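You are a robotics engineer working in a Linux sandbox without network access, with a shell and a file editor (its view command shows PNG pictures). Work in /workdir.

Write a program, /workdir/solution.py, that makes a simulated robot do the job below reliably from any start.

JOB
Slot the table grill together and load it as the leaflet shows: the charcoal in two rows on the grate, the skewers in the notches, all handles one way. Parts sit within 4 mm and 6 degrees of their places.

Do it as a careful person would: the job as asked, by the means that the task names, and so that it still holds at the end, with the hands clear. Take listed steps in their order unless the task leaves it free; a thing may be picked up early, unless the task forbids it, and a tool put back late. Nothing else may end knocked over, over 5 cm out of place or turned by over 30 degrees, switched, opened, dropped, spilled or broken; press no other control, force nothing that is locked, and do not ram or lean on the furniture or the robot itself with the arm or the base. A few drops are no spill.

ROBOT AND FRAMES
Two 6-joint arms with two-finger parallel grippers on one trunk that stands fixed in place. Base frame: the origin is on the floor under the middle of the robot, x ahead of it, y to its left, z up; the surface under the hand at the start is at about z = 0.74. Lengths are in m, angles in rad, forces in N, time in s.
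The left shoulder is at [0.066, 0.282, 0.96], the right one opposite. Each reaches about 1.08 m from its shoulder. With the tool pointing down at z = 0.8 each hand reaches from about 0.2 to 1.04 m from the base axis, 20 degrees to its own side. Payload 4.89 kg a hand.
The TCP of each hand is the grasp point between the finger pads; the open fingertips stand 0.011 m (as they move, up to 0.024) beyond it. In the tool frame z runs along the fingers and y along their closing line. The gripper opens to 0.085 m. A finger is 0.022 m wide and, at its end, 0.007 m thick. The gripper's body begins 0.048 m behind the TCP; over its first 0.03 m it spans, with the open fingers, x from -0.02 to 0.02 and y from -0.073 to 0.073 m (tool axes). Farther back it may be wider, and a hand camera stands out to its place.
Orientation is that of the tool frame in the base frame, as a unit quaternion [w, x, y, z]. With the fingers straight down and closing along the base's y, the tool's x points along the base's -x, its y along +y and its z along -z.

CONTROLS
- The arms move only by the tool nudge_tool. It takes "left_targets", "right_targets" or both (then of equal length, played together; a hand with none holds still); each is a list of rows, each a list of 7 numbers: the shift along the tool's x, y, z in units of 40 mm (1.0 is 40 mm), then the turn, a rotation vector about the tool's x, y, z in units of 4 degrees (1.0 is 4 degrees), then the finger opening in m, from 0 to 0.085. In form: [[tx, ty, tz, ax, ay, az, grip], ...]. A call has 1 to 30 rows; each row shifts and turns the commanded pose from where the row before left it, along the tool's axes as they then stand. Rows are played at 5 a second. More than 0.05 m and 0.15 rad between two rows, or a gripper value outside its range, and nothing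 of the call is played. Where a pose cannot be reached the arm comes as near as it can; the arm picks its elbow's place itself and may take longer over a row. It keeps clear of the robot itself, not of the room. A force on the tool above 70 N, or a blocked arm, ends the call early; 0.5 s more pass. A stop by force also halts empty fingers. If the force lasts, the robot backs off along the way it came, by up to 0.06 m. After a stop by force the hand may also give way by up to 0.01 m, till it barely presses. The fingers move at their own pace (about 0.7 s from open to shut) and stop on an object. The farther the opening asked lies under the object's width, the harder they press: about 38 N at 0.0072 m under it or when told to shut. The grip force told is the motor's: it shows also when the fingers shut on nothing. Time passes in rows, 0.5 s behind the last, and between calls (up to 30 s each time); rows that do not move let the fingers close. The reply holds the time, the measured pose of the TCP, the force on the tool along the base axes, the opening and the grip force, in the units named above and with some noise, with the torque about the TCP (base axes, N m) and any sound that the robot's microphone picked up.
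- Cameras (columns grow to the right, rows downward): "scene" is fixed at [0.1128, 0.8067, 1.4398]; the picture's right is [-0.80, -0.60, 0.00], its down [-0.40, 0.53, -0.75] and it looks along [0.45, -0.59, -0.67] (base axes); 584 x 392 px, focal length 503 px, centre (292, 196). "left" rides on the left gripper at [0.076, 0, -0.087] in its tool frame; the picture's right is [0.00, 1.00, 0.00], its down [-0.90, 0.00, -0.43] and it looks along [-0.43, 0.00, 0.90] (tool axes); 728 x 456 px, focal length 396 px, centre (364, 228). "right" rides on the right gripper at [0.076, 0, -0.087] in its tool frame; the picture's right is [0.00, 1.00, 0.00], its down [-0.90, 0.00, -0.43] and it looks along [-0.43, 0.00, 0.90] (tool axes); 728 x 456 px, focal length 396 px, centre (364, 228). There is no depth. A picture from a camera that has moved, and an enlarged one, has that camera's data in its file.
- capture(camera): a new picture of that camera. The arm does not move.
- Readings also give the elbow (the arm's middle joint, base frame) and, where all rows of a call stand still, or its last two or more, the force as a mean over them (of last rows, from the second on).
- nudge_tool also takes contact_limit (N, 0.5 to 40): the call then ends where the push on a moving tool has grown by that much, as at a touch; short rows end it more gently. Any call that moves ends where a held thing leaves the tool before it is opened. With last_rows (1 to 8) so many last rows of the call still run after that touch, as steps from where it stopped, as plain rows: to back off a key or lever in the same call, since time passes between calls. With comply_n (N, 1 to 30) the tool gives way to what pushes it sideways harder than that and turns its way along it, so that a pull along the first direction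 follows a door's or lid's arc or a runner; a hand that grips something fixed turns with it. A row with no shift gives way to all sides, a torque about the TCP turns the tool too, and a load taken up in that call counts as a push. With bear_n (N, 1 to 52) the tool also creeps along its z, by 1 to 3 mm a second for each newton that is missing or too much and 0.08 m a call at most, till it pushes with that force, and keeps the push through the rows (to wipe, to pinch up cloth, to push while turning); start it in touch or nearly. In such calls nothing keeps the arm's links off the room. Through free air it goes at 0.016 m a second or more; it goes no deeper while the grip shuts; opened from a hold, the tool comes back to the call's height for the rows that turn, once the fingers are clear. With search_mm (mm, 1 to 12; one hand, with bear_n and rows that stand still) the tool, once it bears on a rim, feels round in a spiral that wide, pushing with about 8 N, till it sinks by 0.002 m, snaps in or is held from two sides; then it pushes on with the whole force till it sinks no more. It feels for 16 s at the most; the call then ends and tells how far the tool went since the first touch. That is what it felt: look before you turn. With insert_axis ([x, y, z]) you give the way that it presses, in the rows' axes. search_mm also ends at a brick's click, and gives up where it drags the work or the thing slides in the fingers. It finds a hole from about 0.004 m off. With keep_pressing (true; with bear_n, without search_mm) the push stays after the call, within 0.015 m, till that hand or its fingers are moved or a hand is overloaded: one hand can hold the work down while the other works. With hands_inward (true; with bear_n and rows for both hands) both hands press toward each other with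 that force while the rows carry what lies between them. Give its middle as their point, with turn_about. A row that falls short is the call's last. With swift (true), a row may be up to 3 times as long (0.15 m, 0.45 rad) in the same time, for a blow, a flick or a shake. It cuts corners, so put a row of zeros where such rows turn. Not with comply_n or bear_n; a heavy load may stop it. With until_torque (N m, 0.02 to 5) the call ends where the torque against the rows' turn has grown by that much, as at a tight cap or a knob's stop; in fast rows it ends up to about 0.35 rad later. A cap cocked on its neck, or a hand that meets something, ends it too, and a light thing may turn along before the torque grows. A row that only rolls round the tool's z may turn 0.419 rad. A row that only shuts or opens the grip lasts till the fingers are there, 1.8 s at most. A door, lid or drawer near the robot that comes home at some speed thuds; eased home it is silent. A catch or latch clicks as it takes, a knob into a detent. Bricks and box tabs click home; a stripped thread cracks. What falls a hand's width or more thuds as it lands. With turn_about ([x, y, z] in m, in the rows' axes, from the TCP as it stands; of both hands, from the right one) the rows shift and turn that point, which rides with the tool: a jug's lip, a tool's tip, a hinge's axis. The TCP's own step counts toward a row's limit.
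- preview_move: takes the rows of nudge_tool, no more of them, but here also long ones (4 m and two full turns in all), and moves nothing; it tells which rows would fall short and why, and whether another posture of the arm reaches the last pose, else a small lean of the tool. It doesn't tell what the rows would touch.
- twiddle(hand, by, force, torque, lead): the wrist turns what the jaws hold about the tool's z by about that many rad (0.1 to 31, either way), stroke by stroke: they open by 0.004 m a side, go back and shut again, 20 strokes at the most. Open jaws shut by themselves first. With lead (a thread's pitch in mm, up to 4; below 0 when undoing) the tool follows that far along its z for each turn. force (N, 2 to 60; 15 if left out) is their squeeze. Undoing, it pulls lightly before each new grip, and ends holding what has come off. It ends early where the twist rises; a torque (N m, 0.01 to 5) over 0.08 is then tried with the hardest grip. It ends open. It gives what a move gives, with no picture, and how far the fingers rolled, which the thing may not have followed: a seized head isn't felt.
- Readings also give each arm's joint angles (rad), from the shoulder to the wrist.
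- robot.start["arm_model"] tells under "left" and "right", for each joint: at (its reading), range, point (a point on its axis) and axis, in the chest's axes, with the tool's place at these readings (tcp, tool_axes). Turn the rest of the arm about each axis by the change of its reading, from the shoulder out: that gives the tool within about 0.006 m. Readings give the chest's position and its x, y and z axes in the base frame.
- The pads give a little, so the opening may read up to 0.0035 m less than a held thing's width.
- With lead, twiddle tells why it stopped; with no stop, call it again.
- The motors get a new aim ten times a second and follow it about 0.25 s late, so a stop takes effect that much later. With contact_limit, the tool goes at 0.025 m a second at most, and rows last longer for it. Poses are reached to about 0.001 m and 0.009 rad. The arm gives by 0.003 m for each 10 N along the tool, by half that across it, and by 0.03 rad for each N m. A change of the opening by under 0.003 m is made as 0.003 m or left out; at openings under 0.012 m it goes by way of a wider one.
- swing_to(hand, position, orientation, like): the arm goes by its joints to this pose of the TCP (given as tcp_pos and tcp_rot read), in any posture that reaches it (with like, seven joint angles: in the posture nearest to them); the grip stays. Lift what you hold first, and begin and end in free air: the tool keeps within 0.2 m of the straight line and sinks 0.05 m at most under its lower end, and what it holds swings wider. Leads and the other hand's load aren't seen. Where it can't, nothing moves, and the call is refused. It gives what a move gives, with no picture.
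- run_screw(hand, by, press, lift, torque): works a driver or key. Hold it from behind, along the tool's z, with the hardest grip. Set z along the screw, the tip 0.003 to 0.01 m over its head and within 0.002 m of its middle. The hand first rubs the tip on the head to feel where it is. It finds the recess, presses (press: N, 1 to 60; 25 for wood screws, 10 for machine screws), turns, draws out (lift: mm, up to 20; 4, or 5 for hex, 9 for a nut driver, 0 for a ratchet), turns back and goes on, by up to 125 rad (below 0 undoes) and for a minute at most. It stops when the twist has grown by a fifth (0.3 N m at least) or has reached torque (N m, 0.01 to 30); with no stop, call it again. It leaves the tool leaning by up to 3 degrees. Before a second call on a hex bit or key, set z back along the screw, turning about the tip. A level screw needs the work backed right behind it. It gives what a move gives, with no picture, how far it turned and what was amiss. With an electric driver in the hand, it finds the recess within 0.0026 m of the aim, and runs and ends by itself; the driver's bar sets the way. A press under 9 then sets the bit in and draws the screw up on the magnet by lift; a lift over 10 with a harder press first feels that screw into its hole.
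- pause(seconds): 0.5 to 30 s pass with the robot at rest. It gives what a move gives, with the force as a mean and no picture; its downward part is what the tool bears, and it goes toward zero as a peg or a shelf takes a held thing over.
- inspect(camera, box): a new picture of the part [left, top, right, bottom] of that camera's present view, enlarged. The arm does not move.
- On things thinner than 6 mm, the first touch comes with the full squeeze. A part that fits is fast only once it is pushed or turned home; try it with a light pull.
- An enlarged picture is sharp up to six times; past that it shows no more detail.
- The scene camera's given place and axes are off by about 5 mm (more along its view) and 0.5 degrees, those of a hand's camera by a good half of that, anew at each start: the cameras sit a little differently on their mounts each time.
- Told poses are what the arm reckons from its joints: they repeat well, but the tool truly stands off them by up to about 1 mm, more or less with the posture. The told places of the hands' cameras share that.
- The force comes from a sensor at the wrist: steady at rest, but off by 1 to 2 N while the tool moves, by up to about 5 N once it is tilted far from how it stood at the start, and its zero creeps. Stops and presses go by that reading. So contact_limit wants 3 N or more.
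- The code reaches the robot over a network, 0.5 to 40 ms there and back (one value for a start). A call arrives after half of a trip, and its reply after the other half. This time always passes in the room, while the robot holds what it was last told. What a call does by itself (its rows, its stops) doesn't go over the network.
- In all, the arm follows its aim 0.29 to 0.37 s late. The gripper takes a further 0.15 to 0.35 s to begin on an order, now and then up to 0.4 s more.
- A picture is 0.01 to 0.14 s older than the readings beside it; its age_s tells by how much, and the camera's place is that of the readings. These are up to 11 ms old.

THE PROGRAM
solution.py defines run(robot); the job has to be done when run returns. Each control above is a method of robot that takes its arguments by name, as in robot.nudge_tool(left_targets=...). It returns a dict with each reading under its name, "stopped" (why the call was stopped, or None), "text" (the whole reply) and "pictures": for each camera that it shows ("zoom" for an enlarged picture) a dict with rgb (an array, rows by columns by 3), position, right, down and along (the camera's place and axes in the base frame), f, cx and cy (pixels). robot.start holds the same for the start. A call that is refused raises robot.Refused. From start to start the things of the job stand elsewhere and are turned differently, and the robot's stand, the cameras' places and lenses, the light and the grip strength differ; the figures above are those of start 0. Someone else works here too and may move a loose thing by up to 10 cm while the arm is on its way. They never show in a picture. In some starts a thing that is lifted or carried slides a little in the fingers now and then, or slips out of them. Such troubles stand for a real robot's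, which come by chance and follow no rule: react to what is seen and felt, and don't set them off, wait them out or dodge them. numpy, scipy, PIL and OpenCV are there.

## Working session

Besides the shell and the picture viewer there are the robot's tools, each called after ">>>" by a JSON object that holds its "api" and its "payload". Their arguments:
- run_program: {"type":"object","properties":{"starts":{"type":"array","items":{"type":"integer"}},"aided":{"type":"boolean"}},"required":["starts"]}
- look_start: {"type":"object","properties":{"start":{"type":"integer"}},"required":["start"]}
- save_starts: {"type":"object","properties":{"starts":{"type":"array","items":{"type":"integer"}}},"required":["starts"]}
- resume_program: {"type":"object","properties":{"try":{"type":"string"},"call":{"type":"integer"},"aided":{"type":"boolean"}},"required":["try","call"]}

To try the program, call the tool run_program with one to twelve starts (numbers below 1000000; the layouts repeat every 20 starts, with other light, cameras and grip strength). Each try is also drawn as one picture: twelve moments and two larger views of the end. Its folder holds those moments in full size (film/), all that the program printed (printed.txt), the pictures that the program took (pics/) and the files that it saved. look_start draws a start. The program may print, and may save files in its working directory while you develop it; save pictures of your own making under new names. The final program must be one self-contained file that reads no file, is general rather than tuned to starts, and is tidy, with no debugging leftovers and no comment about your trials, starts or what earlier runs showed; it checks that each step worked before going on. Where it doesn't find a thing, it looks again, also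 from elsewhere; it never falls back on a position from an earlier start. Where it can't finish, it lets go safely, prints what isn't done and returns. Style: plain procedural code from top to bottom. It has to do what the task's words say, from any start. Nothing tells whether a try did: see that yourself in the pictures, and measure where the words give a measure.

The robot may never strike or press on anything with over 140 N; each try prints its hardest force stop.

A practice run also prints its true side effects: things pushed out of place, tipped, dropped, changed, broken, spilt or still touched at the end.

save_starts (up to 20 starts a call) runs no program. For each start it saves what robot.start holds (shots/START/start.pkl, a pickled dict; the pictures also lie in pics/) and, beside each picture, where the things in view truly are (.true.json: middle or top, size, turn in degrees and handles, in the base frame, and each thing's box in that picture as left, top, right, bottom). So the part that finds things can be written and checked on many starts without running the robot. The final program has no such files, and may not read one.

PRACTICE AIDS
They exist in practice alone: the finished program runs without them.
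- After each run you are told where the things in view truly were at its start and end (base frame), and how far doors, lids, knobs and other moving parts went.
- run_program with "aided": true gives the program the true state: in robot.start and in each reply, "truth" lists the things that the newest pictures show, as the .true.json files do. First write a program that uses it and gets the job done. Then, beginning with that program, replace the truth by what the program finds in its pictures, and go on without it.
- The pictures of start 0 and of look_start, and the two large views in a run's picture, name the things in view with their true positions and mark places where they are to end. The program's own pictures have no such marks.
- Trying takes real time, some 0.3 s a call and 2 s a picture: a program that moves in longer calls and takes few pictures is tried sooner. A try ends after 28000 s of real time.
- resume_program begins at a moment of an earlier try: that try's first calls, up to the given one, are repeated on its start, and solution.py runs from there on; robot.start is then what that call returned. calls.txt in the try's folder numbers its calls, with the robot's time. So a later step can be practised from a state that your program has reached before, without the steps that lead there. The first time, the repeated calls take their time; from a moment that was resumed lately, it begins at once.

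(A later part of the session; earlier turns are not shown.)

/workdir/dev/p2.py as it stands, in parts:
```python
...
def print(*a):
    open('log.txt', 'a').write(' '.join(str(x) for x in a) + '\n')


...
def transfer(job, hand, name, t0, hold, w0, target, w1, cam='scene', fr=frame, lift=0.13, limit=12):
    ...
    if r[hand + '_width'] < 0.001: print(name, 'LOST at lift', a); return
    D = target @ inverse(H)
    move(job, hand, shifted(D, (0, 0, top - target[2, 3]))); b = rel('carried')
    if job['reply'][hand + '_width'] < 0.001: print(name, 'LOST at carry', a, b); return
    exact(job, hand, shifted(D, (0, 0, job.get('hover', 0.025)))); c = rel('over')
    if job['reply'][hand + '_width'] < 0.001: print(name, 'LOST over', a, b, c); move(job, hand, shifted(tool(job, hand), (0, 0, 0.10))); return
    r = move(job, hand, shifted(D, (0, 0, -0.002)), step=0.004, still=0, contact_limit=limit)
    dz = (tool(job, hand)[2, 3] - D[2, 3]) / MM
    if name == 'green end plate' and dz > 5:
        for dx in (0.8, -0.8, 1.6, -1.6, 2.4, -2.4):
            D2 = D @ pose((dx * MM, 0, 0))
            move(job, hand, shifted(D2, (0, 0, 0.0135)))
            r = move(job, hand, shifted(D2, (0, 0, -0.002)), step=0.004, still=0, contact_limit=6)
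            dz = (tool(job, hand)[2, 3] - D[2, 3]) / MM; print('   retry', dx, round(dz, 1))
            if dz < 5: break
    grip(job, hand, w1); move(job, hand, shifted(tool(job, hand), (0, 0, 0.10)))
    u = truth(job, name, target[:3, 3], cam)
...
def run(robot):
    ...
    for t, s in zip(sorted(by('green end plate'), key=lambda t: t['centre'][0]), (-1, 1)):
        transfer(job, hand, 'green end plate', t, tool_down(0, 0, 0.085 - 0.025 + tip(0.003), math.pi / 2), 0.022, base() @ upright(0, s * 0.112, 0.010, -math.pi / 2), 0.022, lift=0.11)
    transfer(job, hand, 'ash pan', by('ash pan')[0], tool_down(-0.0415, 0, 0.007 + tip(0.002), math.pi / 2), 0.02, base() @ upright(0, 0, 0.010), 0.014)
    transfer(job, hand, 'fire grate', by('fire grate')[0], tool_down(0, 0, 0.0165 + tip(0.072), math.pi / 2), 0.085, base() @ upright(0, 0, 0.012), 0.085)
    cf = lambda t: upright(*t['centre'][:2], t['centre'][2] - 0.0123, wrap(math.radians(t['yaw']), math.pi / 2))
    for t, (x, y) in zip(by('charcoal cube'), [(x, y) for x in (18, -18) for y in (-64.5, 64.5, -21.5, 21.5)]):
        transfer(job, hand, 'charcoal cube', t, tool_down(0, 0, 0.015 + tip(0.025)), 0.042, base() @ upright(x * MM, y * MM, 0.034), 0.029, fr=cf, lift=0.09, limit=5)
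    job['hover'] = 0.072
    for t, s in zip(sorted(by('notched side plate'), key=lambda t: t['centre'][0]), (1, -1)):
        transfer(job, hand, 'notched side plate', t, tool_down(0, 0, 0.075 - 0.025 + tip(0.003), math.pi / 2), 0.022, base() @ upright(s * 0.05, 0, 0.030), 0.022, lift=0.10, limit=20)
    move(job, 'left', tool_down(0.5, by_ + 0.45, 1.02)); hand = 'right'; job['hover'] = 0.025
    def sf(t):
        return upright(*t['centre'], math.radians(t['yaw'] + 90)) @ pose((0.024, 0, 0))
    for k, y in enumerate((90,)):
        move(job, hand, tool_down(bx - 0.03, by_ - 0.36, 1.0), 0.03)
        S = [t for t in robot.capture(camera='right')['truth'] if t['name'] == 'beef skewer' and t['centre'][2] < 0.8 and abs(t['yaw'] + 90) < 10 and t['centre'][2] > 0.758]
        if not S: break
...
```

```bash
cd /workdir && for s in 1 2 3 4 5 6 7 8 10 13 15 20; do echo "== $s"; grep -v "STOP the force on the tool changed" runs/009_start$s/log.txt | cut -c1-170 | sed 's/charcoal cube/cube/; s/notched side plate/side/; s/green end plate/end/' | grep -vE "^cube w 2[0-9.]+ F [-0-9.]+ lifted \[ ?-?[01] +-?[01] +-?[012]\].*carried \[ ?-?[01] +-?[01] +-?[012]\].*over \[ ?-?[01] +-?[01] +-?[012]\]" ; done | head -230
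```

```text
== 1
end w 2.8 F -2.5 lifted [ 0  0 -1] t0 w2.8 carried [0 0 0] t0 w2.8 over [0 0 0] t0 w2.8 dz 0.0 end ([-0.1, -112.1, 53.0], 178.0, 0) T 26
end w 2.8 F -2.2 lifted [1 0 0] t0 w2.8 carried [ 0  0 -1] t0 w2.8 over [ 0  1 -1] t0 w2.8 dz 0.1 end ([0.1, 112.1, 53.0], 178.0, 0) T 54
ash pan w 2.8 F -1.2 lifted [0 1 0] t0 w2.8 carried [0 1 0] t1 w2.8 over [0 1 0] t1 w2.8 dz -0.0 end ([-1.0, -0.0, 20.0], -92.0, 0) T 81
fire grate w 71.9 F -3.4 lifted [ 1 -1  0] t1 w71.9 carried [ 0 -1  0] t0 w71.9 over [ 0 -1  0] t0 w71.9 dz 2.2 end ([1.0, 0.0, 37.0], -92.0, 0) T 108
   STOP row 7 (left hand): the force on the tool changed by as much 135.3 [ 0.6247 -0.0779  0.8149] [0.6, -0.1, 0.6] [0.03, 0.07, 0.0]
   STOP row 7 (left hand): the force on the tool changed by as much 159.7 [0.629  0.0514 0.8184] [0.4, -0.3, 1.9] [-0.03, 0.11, 0.0]
   STOP row 7 (left hand): the force on the tool changed by as much 182.0 [ 0.6258 -0.0345  0.8153] [0.1, -0.5, 1.4] [0.06, 0.04, 0.0]
cube w 24.8 F 0.5 lifted [0 2 0] t0 w24.8 carried [0 1 0] t0 w24.8 over [0 1 0] t0 w24.8 dz 1.6 end ([17.7, -20.4, 48.0], -92.0, 0) T 182
   STOP row 7 (left hand): the force on the tool changed by as much 207.9 [0.627  0.0076 0.8146] [0.0, -0.7, 0.9] [0.06, 0.02, 0.0]
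   STOP row 7 (left hand): the force on the tool changed by as much 232.8 [ 0.5887 -0.0771  0.8145] [0.3, -0.8, 0.9] [0.1, 0.08, 0.02]
   STOP row 7 (left hand): the force on the tool changed by as much 257.0 [0.5924 0.0511 0.8146] [0.4, -0.3, 1.1] [0.03, 0.05, 0.01]
   STOP row 7 (left hand): the force on the tool changed by as much 280.9 [ 0.5902 -0.0338  0.8145] [0.5, -1.2, 1.3] [0.17, 0.08, 0.01]
   STOP row 7 (left hand): the force on the tool changed by as much 305.0 [0.5914 0.0091 0.8148] [0.9, -0.9, 1.0] [0.11, 0.13, 0.0]
side w 2.8 F -4.3 lifted [0 0 0] t0 w2.8 carried [0 0 0] t0 w2.8 over [ 0  0 -1] t0 w2.8 dz 0.0 end ([49.0, 0.7, 67.0], -92.0, 0) T 334
side w 2.8 F -3.7 lifted [ 0  0 -1] t0 w2.8 carried [0 0 0] t0 w2.8 over [-1  0 -1] t0 w2.8 dz -0.1 end ([-50.0, 0.3, 67.0], -92.0, 0) T 361
beef skewer w 10.9 F -1.3 lifted [-1  0 -1] t0 w10.9 carried [-1  0 -1] t0 w10.9 over [0 0 0] t0 w10.9 dz -0.1 end ([-23.2, 90.2, 95.0], -92.0, 0) T 392
== 2
   STOP row 7 (left hand): the force on the tool changed by as much 27.2 [0.6601 0.0176 0.8437] [-0.2, 0.1, -0.2] [0.0, -0.08, 0.03]
   STOP row 4 (left hand): the force on the tool changed by as much 29.6 [0.6581 0.0179 0.8438] [0.8, 0.1, -1.2] [0.04, 0.08, 0.03]
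   retry 0.8 9.9
   STOP row 4 (left hand): the force on the tool changed by as much 31.9 [0.66   0.0178 0.8436] [0.1, -0.2, -0.8] [0.02, 0.04, 0.02]
   retry -0.8 9.7
   STOP row 4 (left hand): the force on the tool changed by as much 34.2 [0.6572 0.0183 0.8436] [0.1, 0.2, -1.1] [0.0, 0.05, 0.03]
   retry 1.6 9.7
   STOP row 3 (left hand): the force on the tool changed by as much 36.5 [0.6608 0.0178 0.8436] [0.6, 0.3, -1.7] [-0.06, 0.08, 0.01]
   retry -1.6 9.7
   STOP row 4 (left hand): the force on the tool changed by as much 38.8 [0.657  0.0181 0.8436] [0.0, 0.0, -1.4] [0.02, 0.03, 0.03]
   retry 2.4 9.7
   STOP row 4 (left hand): the force on the tool changed by as much 41.2 [0.6611 0.018  0.8437] [-0.1, -0.1, -1.1] [0.0, 0.03, 0.0]
   retry -2.4 9.8
end w 2.7 F -2.3 lifted [ 0  0 -1] t0 w2.7 carried [0 0 3] t0 w2.7 over [0 0 3] t0 w2.7 dz 9.8 end ([4.0, -112.0, 59.0], 180.0, 6) T 41
end w 2.7 F -2.8 lifted [0 0 0] t0 w2.7 carried [0 1 0] t0 w2.7 over [ 0  1 -1] t0 w2.7 dz 0.1 end ([0.0, 112.0, 53.0], -180.0, 0) T 69
ash pan w 2.7 F -1.3 lifted [0 0 1] t1 w2.7 carried [1 0 0] t1 w2.7 over [0 1 1] t1 w3.2 dz 0.1 end ([-1.0, 0.0, 20.0], -90.0, 0) T 97
   STOP row 6 (left hand): the held thing left the tool; the comman 115.2 [0.4941 0.4345 0.9029] [0.4, -0.1, 0.4] [0.0, 0.05, 0.0]
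fire grate LOST at lift lifted [  0  -1 123] t0 w0.0
   STOP row 7 (left hand): the force on the tool changed by as much 283.0 [0.6412 0.1087 0.8179] [0.0, -0.2, 1.5] [0.0, -0.02, 0.03]
   STOP row 7 (left hand): the force on the tool changed by as much 308.9 [0.6413 0.1515 0.8173] [0.3, 0.0, 1.2] [-0.04, 0.01, 0.02]
   STOP row 16 (left hand): the force on the tool changed by as muc 337.3 [0.7078 0.1319 0.8661] [0.7, -4.3, -5.3] [0.0, 0.03, 0.07]
side w 2.7 F -4.4 lifted [ 0  1 -1] t0 w2.7 carried [ 0  0 -1] t1 w2.7 over [1 1 0] t0 w2.7 dz 22.0 end ([49.0, 5.0, 92.0], -90.0, 6) T 337
   STOP row 12 (left hand): the force on the tool changed by as muc 365.1 [0.6088 0.1288 0.8827] [-1.8, 0.0, -6.8] [0.08, -0.05, 0.01]
side w 2.7 F -4.1 lifted [ 0 -1 -1] t0 w2.7 carried [1 0 0] t0 w2.7 over [ 0 -1  0] t1 w2.7 dz 38.5 end ([-50.0, -1.0, 104.0], -90.0, 4) T 365
   STOP row 7 (right hand): the held thing left the tool; the comma 390.0 [0.5609 0.1444 0.9004] [0.4, -0.2, 0.2] [0.04, 0.04, 0.0]
beef skewer LOST at carry lifted [ 3  0 25] t20 w13.2 carried [  36 -167   78] t39 w0.0
== 3
   STOP row 7 (left hand): the force on the tool changed by as much 26.5 [ 0.6205 -0.1283  0.8405] [-0.2, 0.6, -0.9] [0.01, -0.07, 0.01]
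   STOP row 4 (left hand): the force on the tool changed by as much 29.0 [ 0.62   -0.1283  0.8405] [-0.3, 0.2, -1.4] [0.05, -0.08, 0.04]
   retry 0.8 5.6
   STOP row 4 (left hand): the force on the tool changed by as much 31.5 [ 0.6217 -0.1279  0.8405] [0.2, 0.4, -1.2] [0.01, 0.05, -0.01]
   retry -0.8 5.6
   STOP row 4 (left hand): the force on the tool changed by as much 34.0 [ 0.6195 -0.1275  0.8405] [0.7, 0.4, -2.1] [-0.02, 0.11, 0.0]
   retry 1.6 5.6
   STOP row 4 (left hand): the force on the tool changed by as much 36.4 [ 0.6223 -0.128   0.8403] [0.4, -0.7, -2.3] [0.08, 0.07, 0.02]
   retry -1.6 5.4
   STOP row 4 (left hand): the force on the tool changed by as much 38.9 [ 0.6187 -0.1278  0.8401] [0.5, -0.8, -1.8] [0.16, 0.08, 0.03]
   retry 2.4 5.2
   STOP row 4 (left hand): the force on the tool changed by as much 41.4 [ 0.6228 -0.1274  0.8404] [0.3, 0.2, -1.9] [-0.01, 0.05, 0.02]
   retry -2.4 5.5
end w 2.7 F -2.7 lifted [0 1 0] t0 w2.7 carried [ 0 -1 -1] t0 w2.7 over [ 0  0 -1] t0 w2.7 dz 5.5 end ([4.2, -112.8, 59.0], -175.0, 6) T 41
end w 2.7 F -3.2 lifted [ 0  0 -1] t0 w2.7 carried [ 0 -1  0] t1 w2.7 over [0 0 0] t1 w2.7 dz 0.0 end ([0.8, 112.4, 53.0], -175.0, 0) T 66
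   STOP row 7 (left hand): the force on the tool changed by as much 93.1 [ 0.5692 -0.02    0.7875] [0.9, -0.1, -2.6] [0.02, 0.2, 0.01]
ash pan w 2.7 F -2.0 lifted [0 1 0] t0 w2.7 carried [1 1 4] t1 w2.7 over [0 2 4] t1 w2.7 dz 7.0 end ([-1.1, -0.9, 20.0], -85.0, 0) T 93
   STOP row 5 (left hand): the held thing left the tool; the comman 109.5 [0.4276 0.3269 0.8798] [0.0, -0.5, -0.2] [0.07, -0.01, 0.0]
fire grate LOST at carry lifted [-1  0 99] t0 w41.7 carried [-360  155  131] t0 w0.0
   STOP row 17 (left hand): the force on the tool changed by as muc 325.4 [ 0.6619 -0.0073  0.8644] [-0.8, 1.6, -4.4] [0.46, 0.07, -0.02]
side w 2.7 F -4.4 lifted [ 0  0 -1] t0 w2.7 carried [0 1 0] t0 w2.7 over [-1  0 -1] t0 w2.7 dz 19.6 end ([51.6, 4.5, 85.0], -85.0, 6) T 325
   STOP row 12 (left hand): the force on the tool changed by as muc 351.8 [ 0.5616 -0.018   0.8826] [0.7, 3.3, -2.7] [0.25, -0.25, -0.04]
side w 2.7 F -4.2 lifted [-1  1  0] t0 w2.7 carried [-1  0  0] t0 w2.7 over [ 0  1 -1] t0 w2.7 dz 38.3 end ([-49.0, 2.3, 104.0], -85.0, 5) T 352
   STOP row 6 (right hand): the force on the tool changed by as muc 382.4 [0.5085 0.0648 0.8598] [0.3, -0.3, -0.4] [0.06, 0.09, 0.01]
beef skewer w 11.1 F -1.0 lifted [ 1 -1  0] t0 w11.1 carried [-19   0   8] t13 w9.3 over [-19  -1   1] t12 w9.3 dz 9.8 end ([-5.8, 82.8, 107.0], -92.0, 73) T 382
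== 4
end w 2.9 F -2.6 lifted [0 0 0] t0 w2.9 carried [1 0 0] t0 w2.9 over [ 1 -1 -1] t0 w2.9 dz 0.1 end ([-1.0, -112.0, 53.0], 179.0, 0) T 27
end w 2.9 F -2.7 lifted [0 0 0] t0 w2.9 carried [0 0 2] t0 w2.9 over [ 1 -1  2] t0 w2.9 dz 2.4 end ([0.0, 112.0, 53.0], 179.0, 0) T 56
ash pan w 2.9 F -2.2 lifted [0 1 0] t1 w2.9 carried [0 1 1] t0 w2.9 over [0 1 0] t1 w2.9 dz 0.2 end ([-1.0, 1.0, 20.0], -91.0, 0) T 83
fire grate w 72.0 F -3.3 lifted [0 0 0] t0 w72.0 carried [0 1 0] t0 w72.0 over [0 1 0] t0 w72.0 dz 2.0 end ([0.0, 0.0, 37.0], -91.0, 0) T 109
   STOP row 7 (left hand): the force on the tool changed by as much 137.7 [ 0.6203 -0.0936  0.8146] [0.1, -0.3, 1.3] [0.05, 0.0, 0.02]
   STOP row 7 (left hand): the force on the tool changed by as much 160.4 [0.6216 0.0352 0.8177] [0.5, -0.5, 0.9] [0.03, 0.04, 0.01]
   STOP row 7 (left hand): the force on the tool changed by as much 185.8 [ 0.6204 -0.051   0.8143] [0.9, -0.6, 0.9] [0.08, 0.12, 0.03]
   STOP row 7 (left hand): the force on the tool changed by as much 211.1 [ 0.6212 -0.0077  0.8145] [0.7, -0.2, 1.3] [-0.01, 0.09, 0.02]
   STOP row 7 (left hand): the force on the tool changed by as much 236.0 [ 0.5838 -0.0936  0.815 ] [0.5, -0.3, 1.4] [0.03, 0.03, 0.01]
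   STOP row 7 (left hand): the force on the tool changed by as much 260.4 [0.5865 0.0353 0.8175] [0.5, -2.0, 0.5] [0.14, 0.06, 0.0]
   STOP row 7 (left hand): the force on the tool changed by as much 285.0 [ 0.584  -0.0503  0.814 ] [0.6, -0.6, 1.6] [0.09, 0.05, 0.03]
   STOP row 7 (left hand): the force on the tool changed by as much 311.7 [ 0.5853 -0.007   0.815 ] [0.2, -0.9, 1.3] [0.11, 0.03, 0.02]
   STOP row 19 (left hand): the force on the tool changed by as muc 341.0 [ 0.6536 -0.0306  0.8527] [0.1, -0.7, -1.2] [0.15, 0.03, -0.01]
side w 2.9 F -4.3 lifted [0 1 3] t0 w2.9 carried [0 0 3] t0 w2.9 over [0 1 8] t0 w2.9 dz 8.5 end ([50.0, -0.1, 67.0], -91.0, 0) T 341
   STOP row 5 (left hand): the held thing left the tool; the comman 356.5 [0.7105 0.2874 0.9308] [0.2, -1.1, -0.3] [0.14, 0.04, -0.01]
side LOST at lift lifted [ -1   0 105] t0 w0.0
beef skewer w 12.0 F -1.6 lifted [0 0 2] t4 w12.0 carried [0 0 2] t5 w12.0 over [0 1 2] t4 w12.0 dz -1.8 end ([-22.6, 90.6, 73.0], -97.0, 25) T 383
== 5
end w 2.9 F -2.6 lifted [ 0  0 -1] t0 w2.9 carried [0 0 0] t0 w2.9 over [0 0 0] t0 w2.9 dz 0.0 end ([0.1, -112.1, 53.0], -178.0, 0) T 22
end w 2.9 F -3.0 lifted [ 0  0 -1] t0 w2.9 carried [ 0 -1  0] t0 w2.9 over [0 0 0] t1 w2.9 dz -0.2 end ([-0.2, 110.1, 53.0], -178.0, 2) T 51
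ash pan w 2.9 F -2.5 lifted [0 1 0] t1 w2.9 carried [0 1 1] t0 w2.9 over [0 0 0] t0 w2.9 dz 0.0 end ([-1.0, 0.0, 20.0], -88.0, 0) T 79
fire grate w 72.0 F -3.7 lifted [0 1 0] t0 w72.0 carried [ 1  0 -1] t0 w72.0 over [0 0 0] t0 w72.0 dz 2.0 end ([-0.0, -0.0, 37.0], -88.0, 0) T 106
   STOP row 7 (left hand): the force on the tool changed by as much 132.5 [0.7853 0.022  0.8144] [0.9, 0.1, 0.9] [-0.05, 0.12, 0.03]
   STOP row 7 (left hand): the force on the tool changed by as much 158.1 [0.7813 0.1514 0.8176] [0.8, -0.3, 1.6] [0.02, 0.09, 0.01]
   STOP row 7 (left hand): the force on the tool changed by as much 184.0 [0.7844 0.0647 0.8146] [0.5, 0.2, 1.4] [-0.03, 0.1, 0.03]
   STOP row 7 (left hand): the force on the tool changed by as much 210.0 [0.7819 0.1089 0.8152] [0.6, -0.1, 0.6] [-0.04, 0.06, 0.02]
   STOP row 7 (left hand): the force on the tool changed by as much 236.2 [0.7482 0.0212 0.8144] [0.6, 0.0, 0.7] [-0.04, 0.06, 0.03]
   STOP row 7 (left hand): the force on the tool changed by as much 260.9 [0.7446 0.1497 0.819 ] [0.6, 0.6, 1.4] [-0.13, 0.09, 0.03]
cube w 25.2 F -0.6 lifted [ 0  0 -1] t0 w25.2 carried [1 0 0] t0 w25.2 over [0 0 3] t0 w24.8 dz 5.3 end ([-18.8, 64.7, 48.0], -88.0, 0) T 261
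   STOP row 7 (left hand): the force on the tool changed by as much 286.1 [0.7468 0.0639 0.8152] [0.9, 0.6, 1.1] [-0.14, 0.1, 0.03]
   STOP row 7 (left hand): the force on the tool changed by as much 311.3 [0.7457 0.1074 0.8143] [0.7, 0.4, 0.8] [-0.11, 0.07, 0.02]
side w 2.9 F -5.1 lifted [0 0 0] t0 w2.9 carried [0 0 0] t0 w2.9 over [ 0  0 -1] t0 w2.9 dz 0.0 end ([50.0, -0.7, 67.0], -88.0, 0) T 340
side w 2.9 F -4.9 lifted [ 0 -1 -1] t0 w2.9 carried [0 0 0] t0 w2.9 over [ 0 -1  0] t0 w2.9 dz -0.2 end ([-49.0, -0.3, 67.0], -88.0, 0) T 369
   STOP row 7 (right hand): the force on the tool changed by as muc 401.5 [0.6673 0.1727 0.8499] [0.3, -0.4, 0.2] [-0.06, 0.03, -0.11]
beef skewer w 12.4 F -0.8 lifted [0 1 0] t0 w12.4 carried [ 0  1 -1] t0 w12.4 over [1 1 0] t0 w12.4 dz -0.3 end ([-24.9, 89.9, 95.0], -88.0, 0) T 402
== 6
end w 3.0 F -3.1 lifted [ 0  0 -1] t0 w3.0 carried [ 0 -1  0] t0 w3.0 over [ 0 -1  0] t0 w3.0 dz 0.1 end ([0.0, -112.0, 53.0], -180.0, 0) T 27
end w 3.0 F -2.6 lifted [ 0  0 -1] t0 w3.0 carried [ 0  1 -1] t1 w3.0 over [ 0  0 -1] t1 w3.0 dz -0.2 end ([0.0, 113.0, 53.0], -180.0, 2) T 55
   STOP row 5 (left hand): the held thing left the tool; the comman 72.7 [0.506  0.2854 0.8726] [0.2, 0.0, 0.3] [-0.02, 0.02, 0.0]
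ash pan LOST at lift lifted [-1  4 94] t0 w0.0
fire grate w 72.2 F -3.6 lifted [0 0 0] t0 w72.2 carried [0 0 0] t0 w72.2 over [0 0 0] t1 w72.2 dz -1.9 end ([0.0, 0.0, 33.0], -90.0, 0) T 95
   STOP row 7 (left hand): the force on the tool changed by as much 144.0 [0.6264 0.0444 0.8139] [0.6, -0.5, 0.7] [0.09, 0.02, 0.01]
   STOP row 8 (left hand): the held thing left the tool; the comman 209.2 [0.7453 0.028  0.9028] [0.6, -0.4, 0.0] [0.06, 0.06, -0.01]
   TEXT ['heard: thud']
cube LOST at lift lifted [  0  -1 124] t0 w0.0
side w 3.0 F -5.0 lifted [ 0  0 -1] t0 w3.0 carried [ 0  0 -1] t1 w3.0 over [ 0  0 -1] t1 w3.0 dz -0.2 end ([51.0, 0.0, 67.0], -90.0, 0) T 308
side w 3.0 F -4.8 lifted [0 0 0] t1 w3.0 carried [0 0 0] t0 w3.0 over [0 0 0] t0 w3.0 dz 0.4 end ([-50.0, 0.0, 67.0], -90.0, 0) T 337
   STOP row 8 (right hand): the held thing left the tool; the comma 362.1 [0.5112 0.0341 0.9009] [0.5, 0.8, 0.1] [-0.09, 0.07, 0.01]
beef skewer LOST at carry lifted [20  1 60] t51 w13.3 carried [  75 -134  131] t62 w0.0
== 7
end w 2.7 F -3.0 lifted [-1  0 -1] t0 w2.7 carried [-1  0 -1] t0 w2.7 over [ 0 -1  0] t0 w2.7 dz -0.2 end ([-0.4, -112.1, 53.0], 172.0, 0) T 27
   STOP row 7 (left hand): the force on the tool changed by as much 55.9 [0.7373 0.0896 0.8394] [-0.6, 0.2, -1.0] [0.01, -0.02, 0.02]
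   STOP row 4 (left hand): the force on the tool changed by as much 58.5 [0.7373 0.0902 0.8395] [0.4, 0.8, -1.6] [-0.04, -0.03, 0.03]
   retry 0.8 5.9
   STOP row 4 (left hand): the force on the tool changed by as much 61.0 [0.7393 0.0901 0.8393] [0.3, 0.4, -1.8] [0.03, -0.01, 0.04]
   retry -0.8 5.7
   STOP row 4 (left hand): the force on the tool changed by as much 63.6 [0.7362 0.0903 0.8391] [0.4, 0.2, -1.9] [0.02, 0.09, 0.01]
   retry 1.6 5.5
   STOP row 4 (left hand): the force on the tool changed by as much 66.1 [0.7402 0.0899 0.8396] [0.4, 0.8, -1.4] [0.06, 0.0, 0.05]
   retry -1.6 6.0
   STOP row 4 (left hand): the force on the tool changed by as much 68.7 [0.7355 0.0903 0.8393] [0.2, 0.7, -1.1] [0.09, 0.07, 0.08]
   retry 2.4 5.7
   STOP row 4 (left hand): the force on the tool changed by as much 71.3 [0.7403 0.0902 0.8394] [0.4, 0.6, -1.6] [-0.04, 0.03, 0.06]
   retry -2.4 5.8
end w 2.7 F -2.6 lifted [0 0 0] t0 w2.7 carried [ 0  0 -1] t0 w2.7 over [0 0 0] t0 w2.7 dz 5.8 end ([4.5, 111.7, 59.0], 172.0, 6) T 71
ash pan w 2.7 F -2.4 lifted [0 1 1] t1 w2.7 carried [0 1 1] t1 w2.7 over [0 1 1] t1 w2.7 dz -0.1 end ([0.0, 0.0, 20.0], -98.0, 0) T 99
fire grate w 72.0 F -3.7 lifted [0 0 0] t0 w72.0 carried [ 0  0 -1] t0 w72.0 over [0 0 0] t0 w72.0 dz 1.6 end ([1.1, -0.9, 37.0], -98.0, 0) T 126
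   STOP row 7 (left hand): the force on the tool changed by as much 153.0 [ 0.732  -0.0876  0.8145] [0.2, -0.1, 1.3] [0.01, 0.03, 0.0]
   STOP row 7 (left hand): the force on the tool changed by as much 178.6 [0.7489 0.0396 0.8147] [0.6, 0.0, 1.1] [-0.02, 0.06, -0.01]
   STOP row 7 (left hand): the force on the tool changed by as much 201.9 [ 0.7367 -0.0452  0.8143] [0.5, -0.3, 1.3] [0.02, 0.06, 0.0]
   STOP row 7 (left hand): the force on the tool changed by as much 227.8 [ 0.7426 -0.0018  0.8153] [0.2, 0.1, 0.8] [-0.05, 0.0, 0.01]
   STOP row 7 (left hand): the force on the tool changed by as much 253.0 [ 0.6955 -0.0827  0.8166] [0.4, 1.1, 0.8] [0.01, 0.04, 0.02]
   STOP row 7 (left hand): the force on the tool changed by as much 276.4 [0.7126 0.0447 0.8141] [0.4, 0.3, 0.9] [-0.04, 0.02, 0.01]
   STOP row 7 (left hand): the force on the tool changed by as much 301.2 [ 0.7009 -0.0403  0.814 ] [0.8, 0.1, 1.7] [0.0, 0.11, 0.01]
   STOP row 7 (left hand): the force on the tool changed by as much 326.7 [0.7073 0.0022 0.8144] [0.4, 0.0, 1.1] [-0.02, 0.04, 0.01]
   STOP row 18 (left hand): the force on the tool changed by as muc 356.0 [ 0.7712 -0.0336  0.8623] [1.1, -0.6, -1.7] [-0.28, 0.18, -0.03]
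side w 2.7 F -4.6 lifted [0 1 0] t0 w2.7 carried [0 0 0] t1 w2.7 over [ 0  0 -1] t0 w2.7 dz 17.5 end ([51.0, -3.9, 85.0], -98.0, 6) T 356
   STOP row 13 (left hand): the force on the tool changed by as muc 383.2 [ 0.6722 -0.0158  0.8838] [-0.9, -3.1, -1.8] [-0.01, -0.26, 0.0]
side w 2.7 F -4.5 lifted [0 0 0] t1 w2.7 carried [0 0 0] t0 w2.7 over [-1  0 -1] t0 w2.7 dz 39.2 end ([-49.5, 0.1, 106.0], -98.0, 5) T 383
   STOP row 6 (right hand): the force on the tool changed by as muc 414.0 [0.6396 0.0818 0.8617] [0.8, 1.8, -1.0] [0.01, 0.17, 0.07]
beef skewer w 12.5 F -0.8 lifted [0 0 0] t0 w12.5 carried [ 0  0 -4] t5 w12.5 over [  4   0 -25] t25 w12.0 dz 11.4 end ([-32.2, 92.4, 132.0], -96.0, 2) T 414
== 8
end w 2.9 F -2.5 lifted [-1 -1 -1] t1 w2.9 carried [ 0  0 -1] t0 w2.9 over [-1 -1 -1] t0 w2.9 dz 0.1 end ([0.9, -110.0, 53.0], 179.0, 2) T 27
   STOP row 7 (left hand): the force on the tool changed by as much 55.1 [0.6624 0.1372 0.8393] [-0.4, 0.8, -2.1] [0.02, -0.02, 0.08]
   STOP row 4 (left hand): the force on the tool changed by as much 57.5 [0.6626 0.1375 0.8395] [-0.5, 0.4, -2.4] [0.02, -0.03, 0.13]
   retry 0.8 5.7
   STOP row 4 (left hand): the force on the tool changed by as much 60.0 [0.6647 0.1371 0.8395] [-0.5, 0.5, -1.5] [0.05, 0.01, 0.3]
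   retry -0.8 5.7
   STOP row 4 (left hand): the force on the tool changed by as much 62.5 [0.661  0.1374 0.8392] [1.1, 1.2, -2.2] [-0.02, 0.06, 0.32]
   retry 1.6 5.4
   STOP row 4 (left hand): the force on the tool changed by as much 64.9 [0.6657 0.1373 0.8396] [-0.4, 0.9, -1.6] [0.15, -0.03, 0.2]
   retry -1.6 5.8
   STOP row 4 (left hand): the force on the tool changed by as much 67.4 [0.6599 0.1375 0.8394] [0.0, 0.8, -2.1] [0.11, -0.03, 0.2]
   retry 2.4 5.6
   STOP row 4 (left hand): the force on the tool changed by as much 69.9 [0.6661 0.1372 0.8396] [0.3, 0.5, -1.9] [0.07, -0.06, 0.26]
   retry -2.4 5.8
end w 2.9 F -2.8 lifted [-1  0  0] t0 w2.9 carried [ 0  0 -1] t0 w2.9 over [0 0 0] t0 w2.9 dz 5.8 end ([5.0, 112.1, 59.0], 179.0, 6) T 70
ash pan w 2.9 F -2.0 lifted [0 1 0] t1 w2.9 carried [-1  1  0] t0 w2.9 over [-1  2  1] t0 w2.9 dz 0.1 end ([-1.0, -0.0, 20.0], -91.0, 0) T 97
fire grate w 72.0 F -3.3 lifted [1 1 0] t0 w72.0 carried [0 0 0] t0 w72.0 over [0 1 0] t0 w72.0 dz 2.1 end ([-0.0, 0.0, 37.0], -91.0, 0) T 122
   STOP row 7 (left hand): the force on the tool changed by as much 148.7 [ 0.6775 -0.0407  0.8145] [0.4, -0.3, 0.0] [0.05, 0.02, 0.03]
   STOP row 7 (left hand): the force on the tool changed by as much 173.6 [0.6797 0.0888 0.818 ] [-0.1, -0.5, 1.2] [0.01, -0.03, 0.03]
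   STOP row 7 (left hand): the force on the tool changed by as much 196.0 [0.6786 0.0031 0.8147] [0.4, 0.1, 1.0] [0.03, 0.01, 0.01]
   STOP row 7 (left hand): the force on the tool changed by as much 221.1 [0.6792 0.0471 0.8148] [0.2, -0.4, 0.4] [0.07, -0.01, 0.01]
   STOP row 7 (left hand): the force on the tool changed by as much 247.0 [ 0.6426 -0.0399  0.8154] [-0.3, 0.1, 1.1] [0.0, -0.05, 0.02]
   STOP row 7 (left hand): the force on the tool changed by as much 271.1 [0.6443 0.0902 0.8178] [0.2, -0.9, 1.4] [0.09, -0.02, 0.0]
   STOP row 7 (left hand): the force on the tool changed by as much 293.8 [0.6422 0.0036 0.8148] [0.2, -0.2, 0.8] [0.06, -0.03, 0.01]
   STOP row 7 (left hand): the force on the tool changed by as much 317.8 [0.6431 0.0461 0.815 ] [0.5, 0.0, 0.4] [0.01, 0.05, 0.03]
   STOP row 18 (left hand): the force on the tool changed by as muc 345.1 [0.7105 0.0186 0.8625] [-0.3, 0.0, -1.3] [-0.22, -0.11, 0.04]
side w 2.9 F -4.3 lifted [ 0  1 -1] t1 w2.9 carried [ 0  1 -1] t0 w2.9 over [-1  1  0] t0 w2.9 dz 18.7 end ([49.1, -4.1, 86.0], -90.0, 6) T 345
   STOP row 9 (left hand): the force on the tool changed by as much 370.9 [0.6114 0.0264 0.8974] [0.2, -0.5, -1.1] [-0.01, 0.01, 0.03]
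side w 2.9 F -4.7 lifted [-1  0 -1] t0 w2.9 carried [-2  0  4] t3 w2.9 over [-1  0  4] t2 w2.9 dz 54.0 end ([-50.1, 3.1, 118.0], -91.0, 9) T 371
  BASE ([0.661, 0.025, 0.753], -91.0, 0) ([0.66, 0.026, 0.753], -90.0, 0)
   STOP row 5 (right hand): the force on the tool changed by as muc 402.3 [0.5641 0.1168 0.8633] [0.4, -0.1, -1.0] [0.02, 0.11, -0.01]
beef skewer w 12.4 F -1.6 lifted [0 1 0] t1 w12.4 carried [ 0  1 -2] t2 w12.4 over [  6   1 -27] t27 w11.5 dz 13.3 end ([-239.0, -322.0, 12.0], -179.0, 120) T 402
== 10
end w 2.9 F -4.2 lifted [ 0  0 -1] t0 w2.9 carried [-1  0  0] t0 w2.9 over [0 0 0] t0 w2.9 dz 0.1 end ([0.0, -112.0, 53.0], 180.0, 0) T 26
end w 2.9 F -3.7 lifted [ 0  0 -1] t1 w2.9 carried [0 0 0] t1 w2.9 over [ 0  0 -1] t0 w2.9 dz -0.1 end ([0.0, 112.0, 53.0], 180.0, 0) T 54
ash pan w 2.9 F -2.2 lifted [0 1 1] t1 w2.9 carried [0 1 1] t1 w2.9 over [0 1 0] t0 w2.9 dz 0.1 end ([-1.0, 0.0, 20.0], -90.0, 0) T 82
fire grate w 72.0 F -4.3 lifted [0 0 0] t0 w72.0 carried [0 1 0] t0 w72.0 over [0 1 0] t0 w72.0 dz 2.0 end ([0.0, 0.0, 37.0], -90.0, 0) T 109
  MOVED cube ([0.419, -0.155, 0.752], -106.0, 0) ([0.442, -0.26, 0.752], -72.0, 0)
   STOP row 7 (left hand): the force on the tool changed by as much 135.7 [ 0.6762 -0.0844  0.8145] [1.4, 0.6, -0.4] [-0.06, 0.19, 0.0]
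cube w 24.7 F -1.3 lifted [-100  186  121] t0 w24.7 carried [1 0 0] t0 w24.7 over [148  43  56] t0 w24.7 dz 1.7 end ([17.0, -66.0, 48.0], -90.0, 0) T 136
  MOVED cube ([0.469, 0.002, 0.756], -76.0, 0) ([0.518, 0.013, 0.756], -81.0, 0)
   STOP row 7 (left hand): the force on the tool changed by as much 160.4 [0.6766 0.0451 0.8178] [0.6, 0.0, 1.0] [0.01, 0.1, 0.0]
   STOP row 7 (left hand): the force on the tool changed by as much 185.5 [ 0.6771 -0.0421  0.8156] [1.1, 0.9, -0.2] [-0.11, 0.15, -0.01]
  MOVED cube ([0.442, -0.26, 0.752], -72.0, 0) ([0.529, -0.042, 0.756], -74.0, 0)
   STOP row 7 (left hand): the force on the tool changed by as much 211.4 [0.6772 0.0025 0.8144] [1.4, 0.2, -0.1] [-0.01, 0.18, -0.01]
   STOP row 7 (left hand): the force on the tool changed by as much 236.2 [ 0.64   -0.0845  0.8148] [0.8, 0.2, -0.9] [0.0, 0.16, -0.01]
  MOVED cube ([0.518, 0.013, 0.756], -81.0, 0) ([0.469, 0.002, 0.756], -76.0, 0)
   STOP row 7 (left hand): the force on the tool changed by as much 260.8 [0.6414 0.0432 0.8156] [0.6, 0.2, -0.7] [-0.02, 0.09, -0.01]
cube w 24.7 F -1.5 lifted [  85 -142  124] t0 w24.7 carried [ 0 -1  0] t0 w24.7 over [ 0 -1 -1] t0 w24.7 dz 2.0 end ([-18.0, 65.0, 48.0], -89.0, 0) T 261
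  MOVED cube ([0.529, -0.042, 0.756], -74.0, 0) ([0.64, -0.081, 0.788], -180.0, 0)
   STOP row 7 (left hand): the force on the tool changed by as much 284.5 [ 0.6412 -0.0413  0.8169] [0.2, 0.1, -0.2] [0.02, 0.01, 0.0]
   STOP row 7 (left hand): the force on the tool changed by as much 308.9 [0.6419 0.0016 0.8175] [-0.1, 0.6, -0.6] [-0.07, -0.01, 0.0]
side w 2.9 F -5.7 lifted [ 0  0 -1] t1 w2.9 carried [-1  0  0] t1 w2.9 over [ 0  0 -1] t0 w2.9 dz -0.2 end ([51.0, 0.0, 67.0], -90.0, 0) T 337
side w 2.9 F -6.0 lifted [ 0  0 -1] t1 w2.9 carried [ 0 -1  0] t0 w2.9 over [-1 -1  0] t0 w2.9 dz 0.0 end ([-50.0, 1.0, 67.0], -90.0, 0) T 365
   STOP row 7 (right hand): the force on the tool changed by as muc 396.6 [0.5649 0.0708 0.8503] [-1.1, -0.1, 0.6] [0.01, -0.08, -0.02]
beef skewer w 12.7 F -0.3 lifted [1 1 0] t0 w12.7 carried [0 0 0] t0 w12.7 over [0 1 0] t0 w12.7 dz 0.1 end ([-24.0, 91.0, 95.0], -90.0, 0) T 397
== 13
end w 2.9 F -3.1 lifted [ 1  1 -1] t0 w2.9 carried [ 0  0 -1] t0 w2.9 over [0 0 0] t0 w2.9 dz -0.1 end ([-0.4, -110.7, 53.0], 174.0, 2) T 27
end w 2.9 F -3.1 lifted [ 0 -1 -1] t0 w2.9 carried [ 0  0 -1] t0 w2.9 over [-1 -1  0] t0 w2.9 dz 0.0 end ([0.3, 111.6, 53.0], 174.0, 0) T 55
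   STOP row 5 (left hand): the force on the tool changed by as much 67.7 [0.5481 0.3028 0.7877] [0.3, -0.9, 0.6] [0.14, -0.02, 0.01]
   STOP row 7 (left hand): the force on the tool changed by as much 78.4 [ 0.6305 -0.0125  0.7946] [1.2, -0.9, -1.3] [0.04, 0.12, 0.01]
ash pan w 2.9 F -2.7 lifted [ 0  6 14] t20 w3.6 carried [ 0  7 14] t20 w3.6 over [ 0  5 12] t18 w3.6 dz 4.9 end ([-1.0, -0.1, 22.0], -96.0, 3) T 78
   STOP row 7 (left hand): the force on the tool changed by as much 105.4 [ 0.6723 -0.0176  0.7897] [0.2, -0.8, -2.1] [0.04, 0.03, 0.03]
fire grate w 72.0 F -4.3 lifted [ 0 -1  0] t3 w72.0 carried [ 0 -1  0] t3 w72.0 over [0 0 0] t2 w72.0 dz 5.7 end ([0.0, 0.0, 37.0], 84.0, 0) T 105
   STOP row 7 (left hand): the force on the tool changed by as much 129.7 [ 0.6843 -0.0826  0.8149] [-0.2, -1.2, 0.8] [0.15, -0.04, 0.01]
   STOP row 7 (left hand): the force on the tool changed by as much 154.5 [0.6963 0.0456 0.8178] [-0.3, -0.6, -0.6] [0.06, -0.04, 0.02]
cube w 24.7 F -0.8 lifted [0 0 3] t0 w24.7 carried [0 0 2] t1 w24.7 over [0 0 2] t0 w24.7 dz 4.7 end ([18.4, 64.3, 48.0], -96.0, 0) T 154
cube LOST at lift lifted [-51   2 121] t0 w0.0
   STOP row 7 (left hand): the force on the tool changed by as much 193.2 [0.6921 0.0016 0.8153] [-0.1, 0.5, 0.8] [-0.06, 0.0, 0.02]
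   STOP row 7 (left hand): the force on the tool changed by as much 218.6 [ 0.6478 -0.0795  0.8152] [0.1, -0.9, -0.1] [0.1, 0.04, 0.02]
   STOP row 7 (left hand): the force on the tool changed by as much 242.4 [0.6606 0.0483 0.817 ] [1.1, -0.3, 0.3] [0.0, 0.14, 0.01]
   STOP row 5 (left hand): the force on the tool changed by as much 254.5 [ 0.5245 -0.0487  0.7901] [0.3, 1.0, 1.0] [-0.07, 0.1, 0.0]
   STOP row 3 (left hand): the held thing left the tool; the comman 257.2 [ 0.5234 -0.0481  0.8259] [-0.1, -0.1, -0.7] [0.0, 0.01, 0.01]
cube LOST at lift lifted [-2 -8 34] t0 w0.0
   STOP row 5 (left hand): the force on the tool changed by as much 265.9 [ 0.5249 -0.0876  0.7906] [0.9, -0.7, 1.6] [0.17, 0.15, 0.0]
   STOP row 3 (left hand): the held thing left the tool; the comman 268.9 [ 0.5251 -0.0873  0.8317] [1.4, -0.8, -1.0] [0.09, 0.23, -0.01]
cube LOST at lift lifted [ 0  2 39] t0 w0.0
```

```bash
cd /workdir && for s in 13 15 20; do echo "== $s"; grep -v "STOP.*force on the tool changed" runs/009_start$s/log.txt | cut -c1-150 | sed 's/charcoal cube/cube/; s/notched side plate/side/; s/green end plate/end/' | grep -vE "^cube w 2[0-9.]+ F [-0-9.]+ lifted \[ ?-?[01] +-?[01] +-?[012]\].*carried \[ ?-?[01] +-?[01] +-?[012]\].*over \[ ?-?[01] +-?[01] +-?[012]\]" | tail -n +$([ $s = 13 ] && echo 9 || echo 1) ; done
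cat > tmp/tr.py <<'E'
import pickle,sys
def load(d):
    out=[]
    with open(d+'/trace.pkl','rb') as f:
        while True:
            try: out.append(pickle.load(f))
            except EOFError: return out
if __name__=='__main__':
    for s in (1,2,3,4,5,6,7,8,10,13,15,20):
        T=load(f'runs/009_start{s}')
        g={}
        for c,h,d,r in T:
            if h in('left','right') and r[h+'_gripper_force']>5: g.setdefault(d,[]).append((r[h+'_gripper_force'],r[h+'_width']))
        print(s,{k.split()[-2][:5]:(max(v)[0],round(max(v)[1]*1e3,1)) for k,v in g.items() if k})
E
python tmp/tr.py
```

```text
== 13
   STOP row 3 (left hand): the held thing left the tool; the comman 268.9 [ 0.5251 -0.0873  0.8317] [1.4, -0.8, -1.0] [0.09, 0.23, -0.01]
cube LOST at lift lifted [ 0  2 39] t0 w0.0
side w 2.9 F -3.7 lifted [1 0 0] t1 w2.9 carried [1 0 0] t0 w2.9 over [1 0 0] t0 w2.9 dz -0.1 end ([50.4, -0.7, 67.0], -96.0, 0) T 294
side w 2.9 F -4.6 lifted [ 1  0 -1] t0 w2.9 carried [ 1  0 -1] t1 w2.9 over [ 1  0 -1] t1 w2.9 dz 0.0 end ([-49.3, -0.1, 67.0], -96.0, 0
   STOP row 6 (right hand): the held thing left the tool; the comma 346.6 [ 0.578  -0.0285  0.9002] [-1.0, 0.7, -0.3] [-0.09, -0.17, 0.0]
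beef skewer LOST at carry lifted [ 2  0 24] t23 w11.7 carried [  -2 -109   74] t66 w0.0
== 15
end w 2.8 F -3.5 lifted [0 0 0] t0 w2.8 carried [0 0 0] t0 w2.8 over [0 1 0] t0 w2.8 dz 0.2 end ([-0.1, -112.2, 53.0], 177.0, 0) T 24
end w 2.8 F -2.6 lifted [ 0  0 -1] t0 w2.8 carried [-1  0 -1] t0 w2.8 over [0 0 0] t0 w2.8 dz 0.0 end ([1.2, 111.2, 53.0], 177.0, 0) T 52
ash pan w 2.8 F -3.2 lifted [-1  1  0] t0 w2.8 carried [-1  1  0] t0 w2.8 over [-1  1  0] t0 w2.8 dz -0.0 end ([0.0, 0.0, 20.0], -93.0, 0) T 80
fire grate w 72.0 F -4.7 lifted [0 0 0] t2 w72.0 carried [0 0 0] t2 w72.0 over [0 0 0] t3 w72.0 dz 1.3 end ([1.0, 0.1, 37.0], 87.0, 0) T 106
side w 2.8 F -5.1 lifted [ 1  0 -1] t1 w2.8 carried [ 0  0 -1] t0 w2.8 over [0 0 0] t0 w2.8 dz 0.2 end ([50.1, -0.4, 67.0], -93.0, 0) T 
side w 2.8 F -5.7 lifted [ 0  0 -1] t0 w2.8 carried [ 0  0 -1] t0 w2.8 over [ 0  0 -1] t0 w2.8 dz -0.1 end ([-49.0, -0.6, 67.0], -93.0, 
beef skewer w 11.6 F -0.2 lifted [-1  0  0] t1 w11.6 carried [ 0 -1  0] t0 w11.6 over [-1  0  0] t0 w11.6 dz 0.0 end ([-23.7, 88.9, 95.0], -93.0, 0) T
== 20
end w 2.8 F -2.7 lifted [ 0  0 -1] t0 w2.8 carried [1 0 0] t0 w2.8 over [0 0 0] t0 w2.8 dz 0.1 end ([0.1, -112.2, 53.0], -177.0, 0) T 24
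end w 2.8 F -2.4 lifted [0 0 0] t0 w2.8 carried [ 0  0 -1] t0 w2.8 over [0 0 0] t0 w2.8 dz 0.0 end ([-0.1, 112.2, 53.0], -177.0, 0) T 48
ash pan w 2.8 F -2.1 lifted [0 0 0] t0 w2.8 carried [0 0 0] t0 w2.8 over [0 1 1] t1 w2.8 dz 0.0 end ([0.0, 0.0, 20.0], -86.0, 0) T 75
fire grate w 72.1 F -3.5 lifted [1 0 0] t1 w72.1 carried [1 0 0] t0 w72.1 over [1 0 0] t0 w72.1 dz 2.0 end ([-0.1, -1.0, 37.0], -87.0, 0) T 101
side w 2.8 F -4.4 lifted [-1  0 -1] t0 w2.8 carried [ 0  0 -1] t0 w2.8 over [-1  0 -1] t0 w2.8 dz 0.0 end ([50.1, 0.4, 67.0], -87.0, 0) 
side w 2.8 F -4.5 lifted [ 0 -1 -1] t0 w2.8 carried [ 1  0 -1] t0 w2.8 over [ 0  0 -1] t0 w2.8 dz -0.3 end ([-49.1, -0.4, 67.0], -87.0, 
beef skewer w 12.3 F -0.3 lifted [1 0 0] t0 w11.9 carried [ 0 -1  0] t0 w11.9 over [1 0 0] t0 w11.9 dz -0.1 end ([-24.3, 90.4, 95.0], -87.0, 0) T 356
1 {'end': (35.9, 2.8), 'ash': (35.6, 2.8), 'fire': (40.0, 71.9), 'charc': (40.3, 25.1), 'side': (35.9, 2.8), 'beef': (40.5, 10.9)}
2 {'end': (16.1, 2.7), 'ash': (16.0, 3.2), 'charc': (20.3, 25.3), 'side': (16.5, 2.7), 'beef': (20.7, 13.2)}
3 {'end': (37.2, 2.7), 'ash': (36.9, 2.7), 'fire': (32.5, 0.0), 'charc': (41.5, 25.2), 'side': (36.8, 2.7), 'beef': (40.8, 9.3)}
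4 {'end': (35.1, 2.9), 'ash': (34.8, 2.9), 'fire': (39.1, 72.0), 'charc': (39.4, 24.9), 'side': (34.8, 2.9), 'beef': (39.0, 12.0)}
5 {'end': (31.3, 2.9), 'ash': (31.1, 2.9), 'fire': (35.1, 72.0), 'charc': (35.4, 24.8), 'side': (31.0, 2.9), 'beef': (35.2, 12.4)}
6 {'end': (16.1, 3.0), 'ash': (16.5, 0.0), 'fire': (20.3, 72.2), 'charc': (20.5, 24.8), 'side': (16.3, 3.0), 'beef': (18.9, 13.3)}
7 {'end': (23.3, 2.7), 'ash': (22.8, 2.7), 'fire': (27.1, 72.0), 'charc': (27.4, 24.8), 'side': (23.4, 2.7), 'beef': (26.9, 12.5)}
8 {'end': (32.2, 3.2), 'ash': (32.0, 2.9), 'fire': (36.0, 72.0), 'charc': (36.4, 24.8), 'side': (32.3, 2.9), 'beef': (36.2, 11.5)}
10 {'end': (25.9, 2.9), 'ash': (26.0, 2.9), 'fire': (30.5, 72.0), 'charc': (30.5, 24.7), 'side': (26.5, 2.9), 'beef': (30.3, 12.7)}
13 {'end': (25.9, 2.9), 'ash': (26.7, 3.6), 'fire': (30.0, 72.0), 'charc': (30.7, 24.7), 'side': (26.2, 2.9), 'beef': (30.0, 11.7)}
15 {'end': (31.7, 2.8), 'ash': (32.0, 2.8), 'fire': (36.0, 72.0), 'charc': (36.7, 24.8), 'side': (32.0, 2.8), 'beef': (36.3, 11.6)}
20 {'end': (33.1, 2.8), 'ash': (32.7, 2.8), 'fire': (37.1, 72.1), 'charc': (37.5, 24.8), 'side': (33.2, 2.8), 'beef': (37.1, 11.9)}
```

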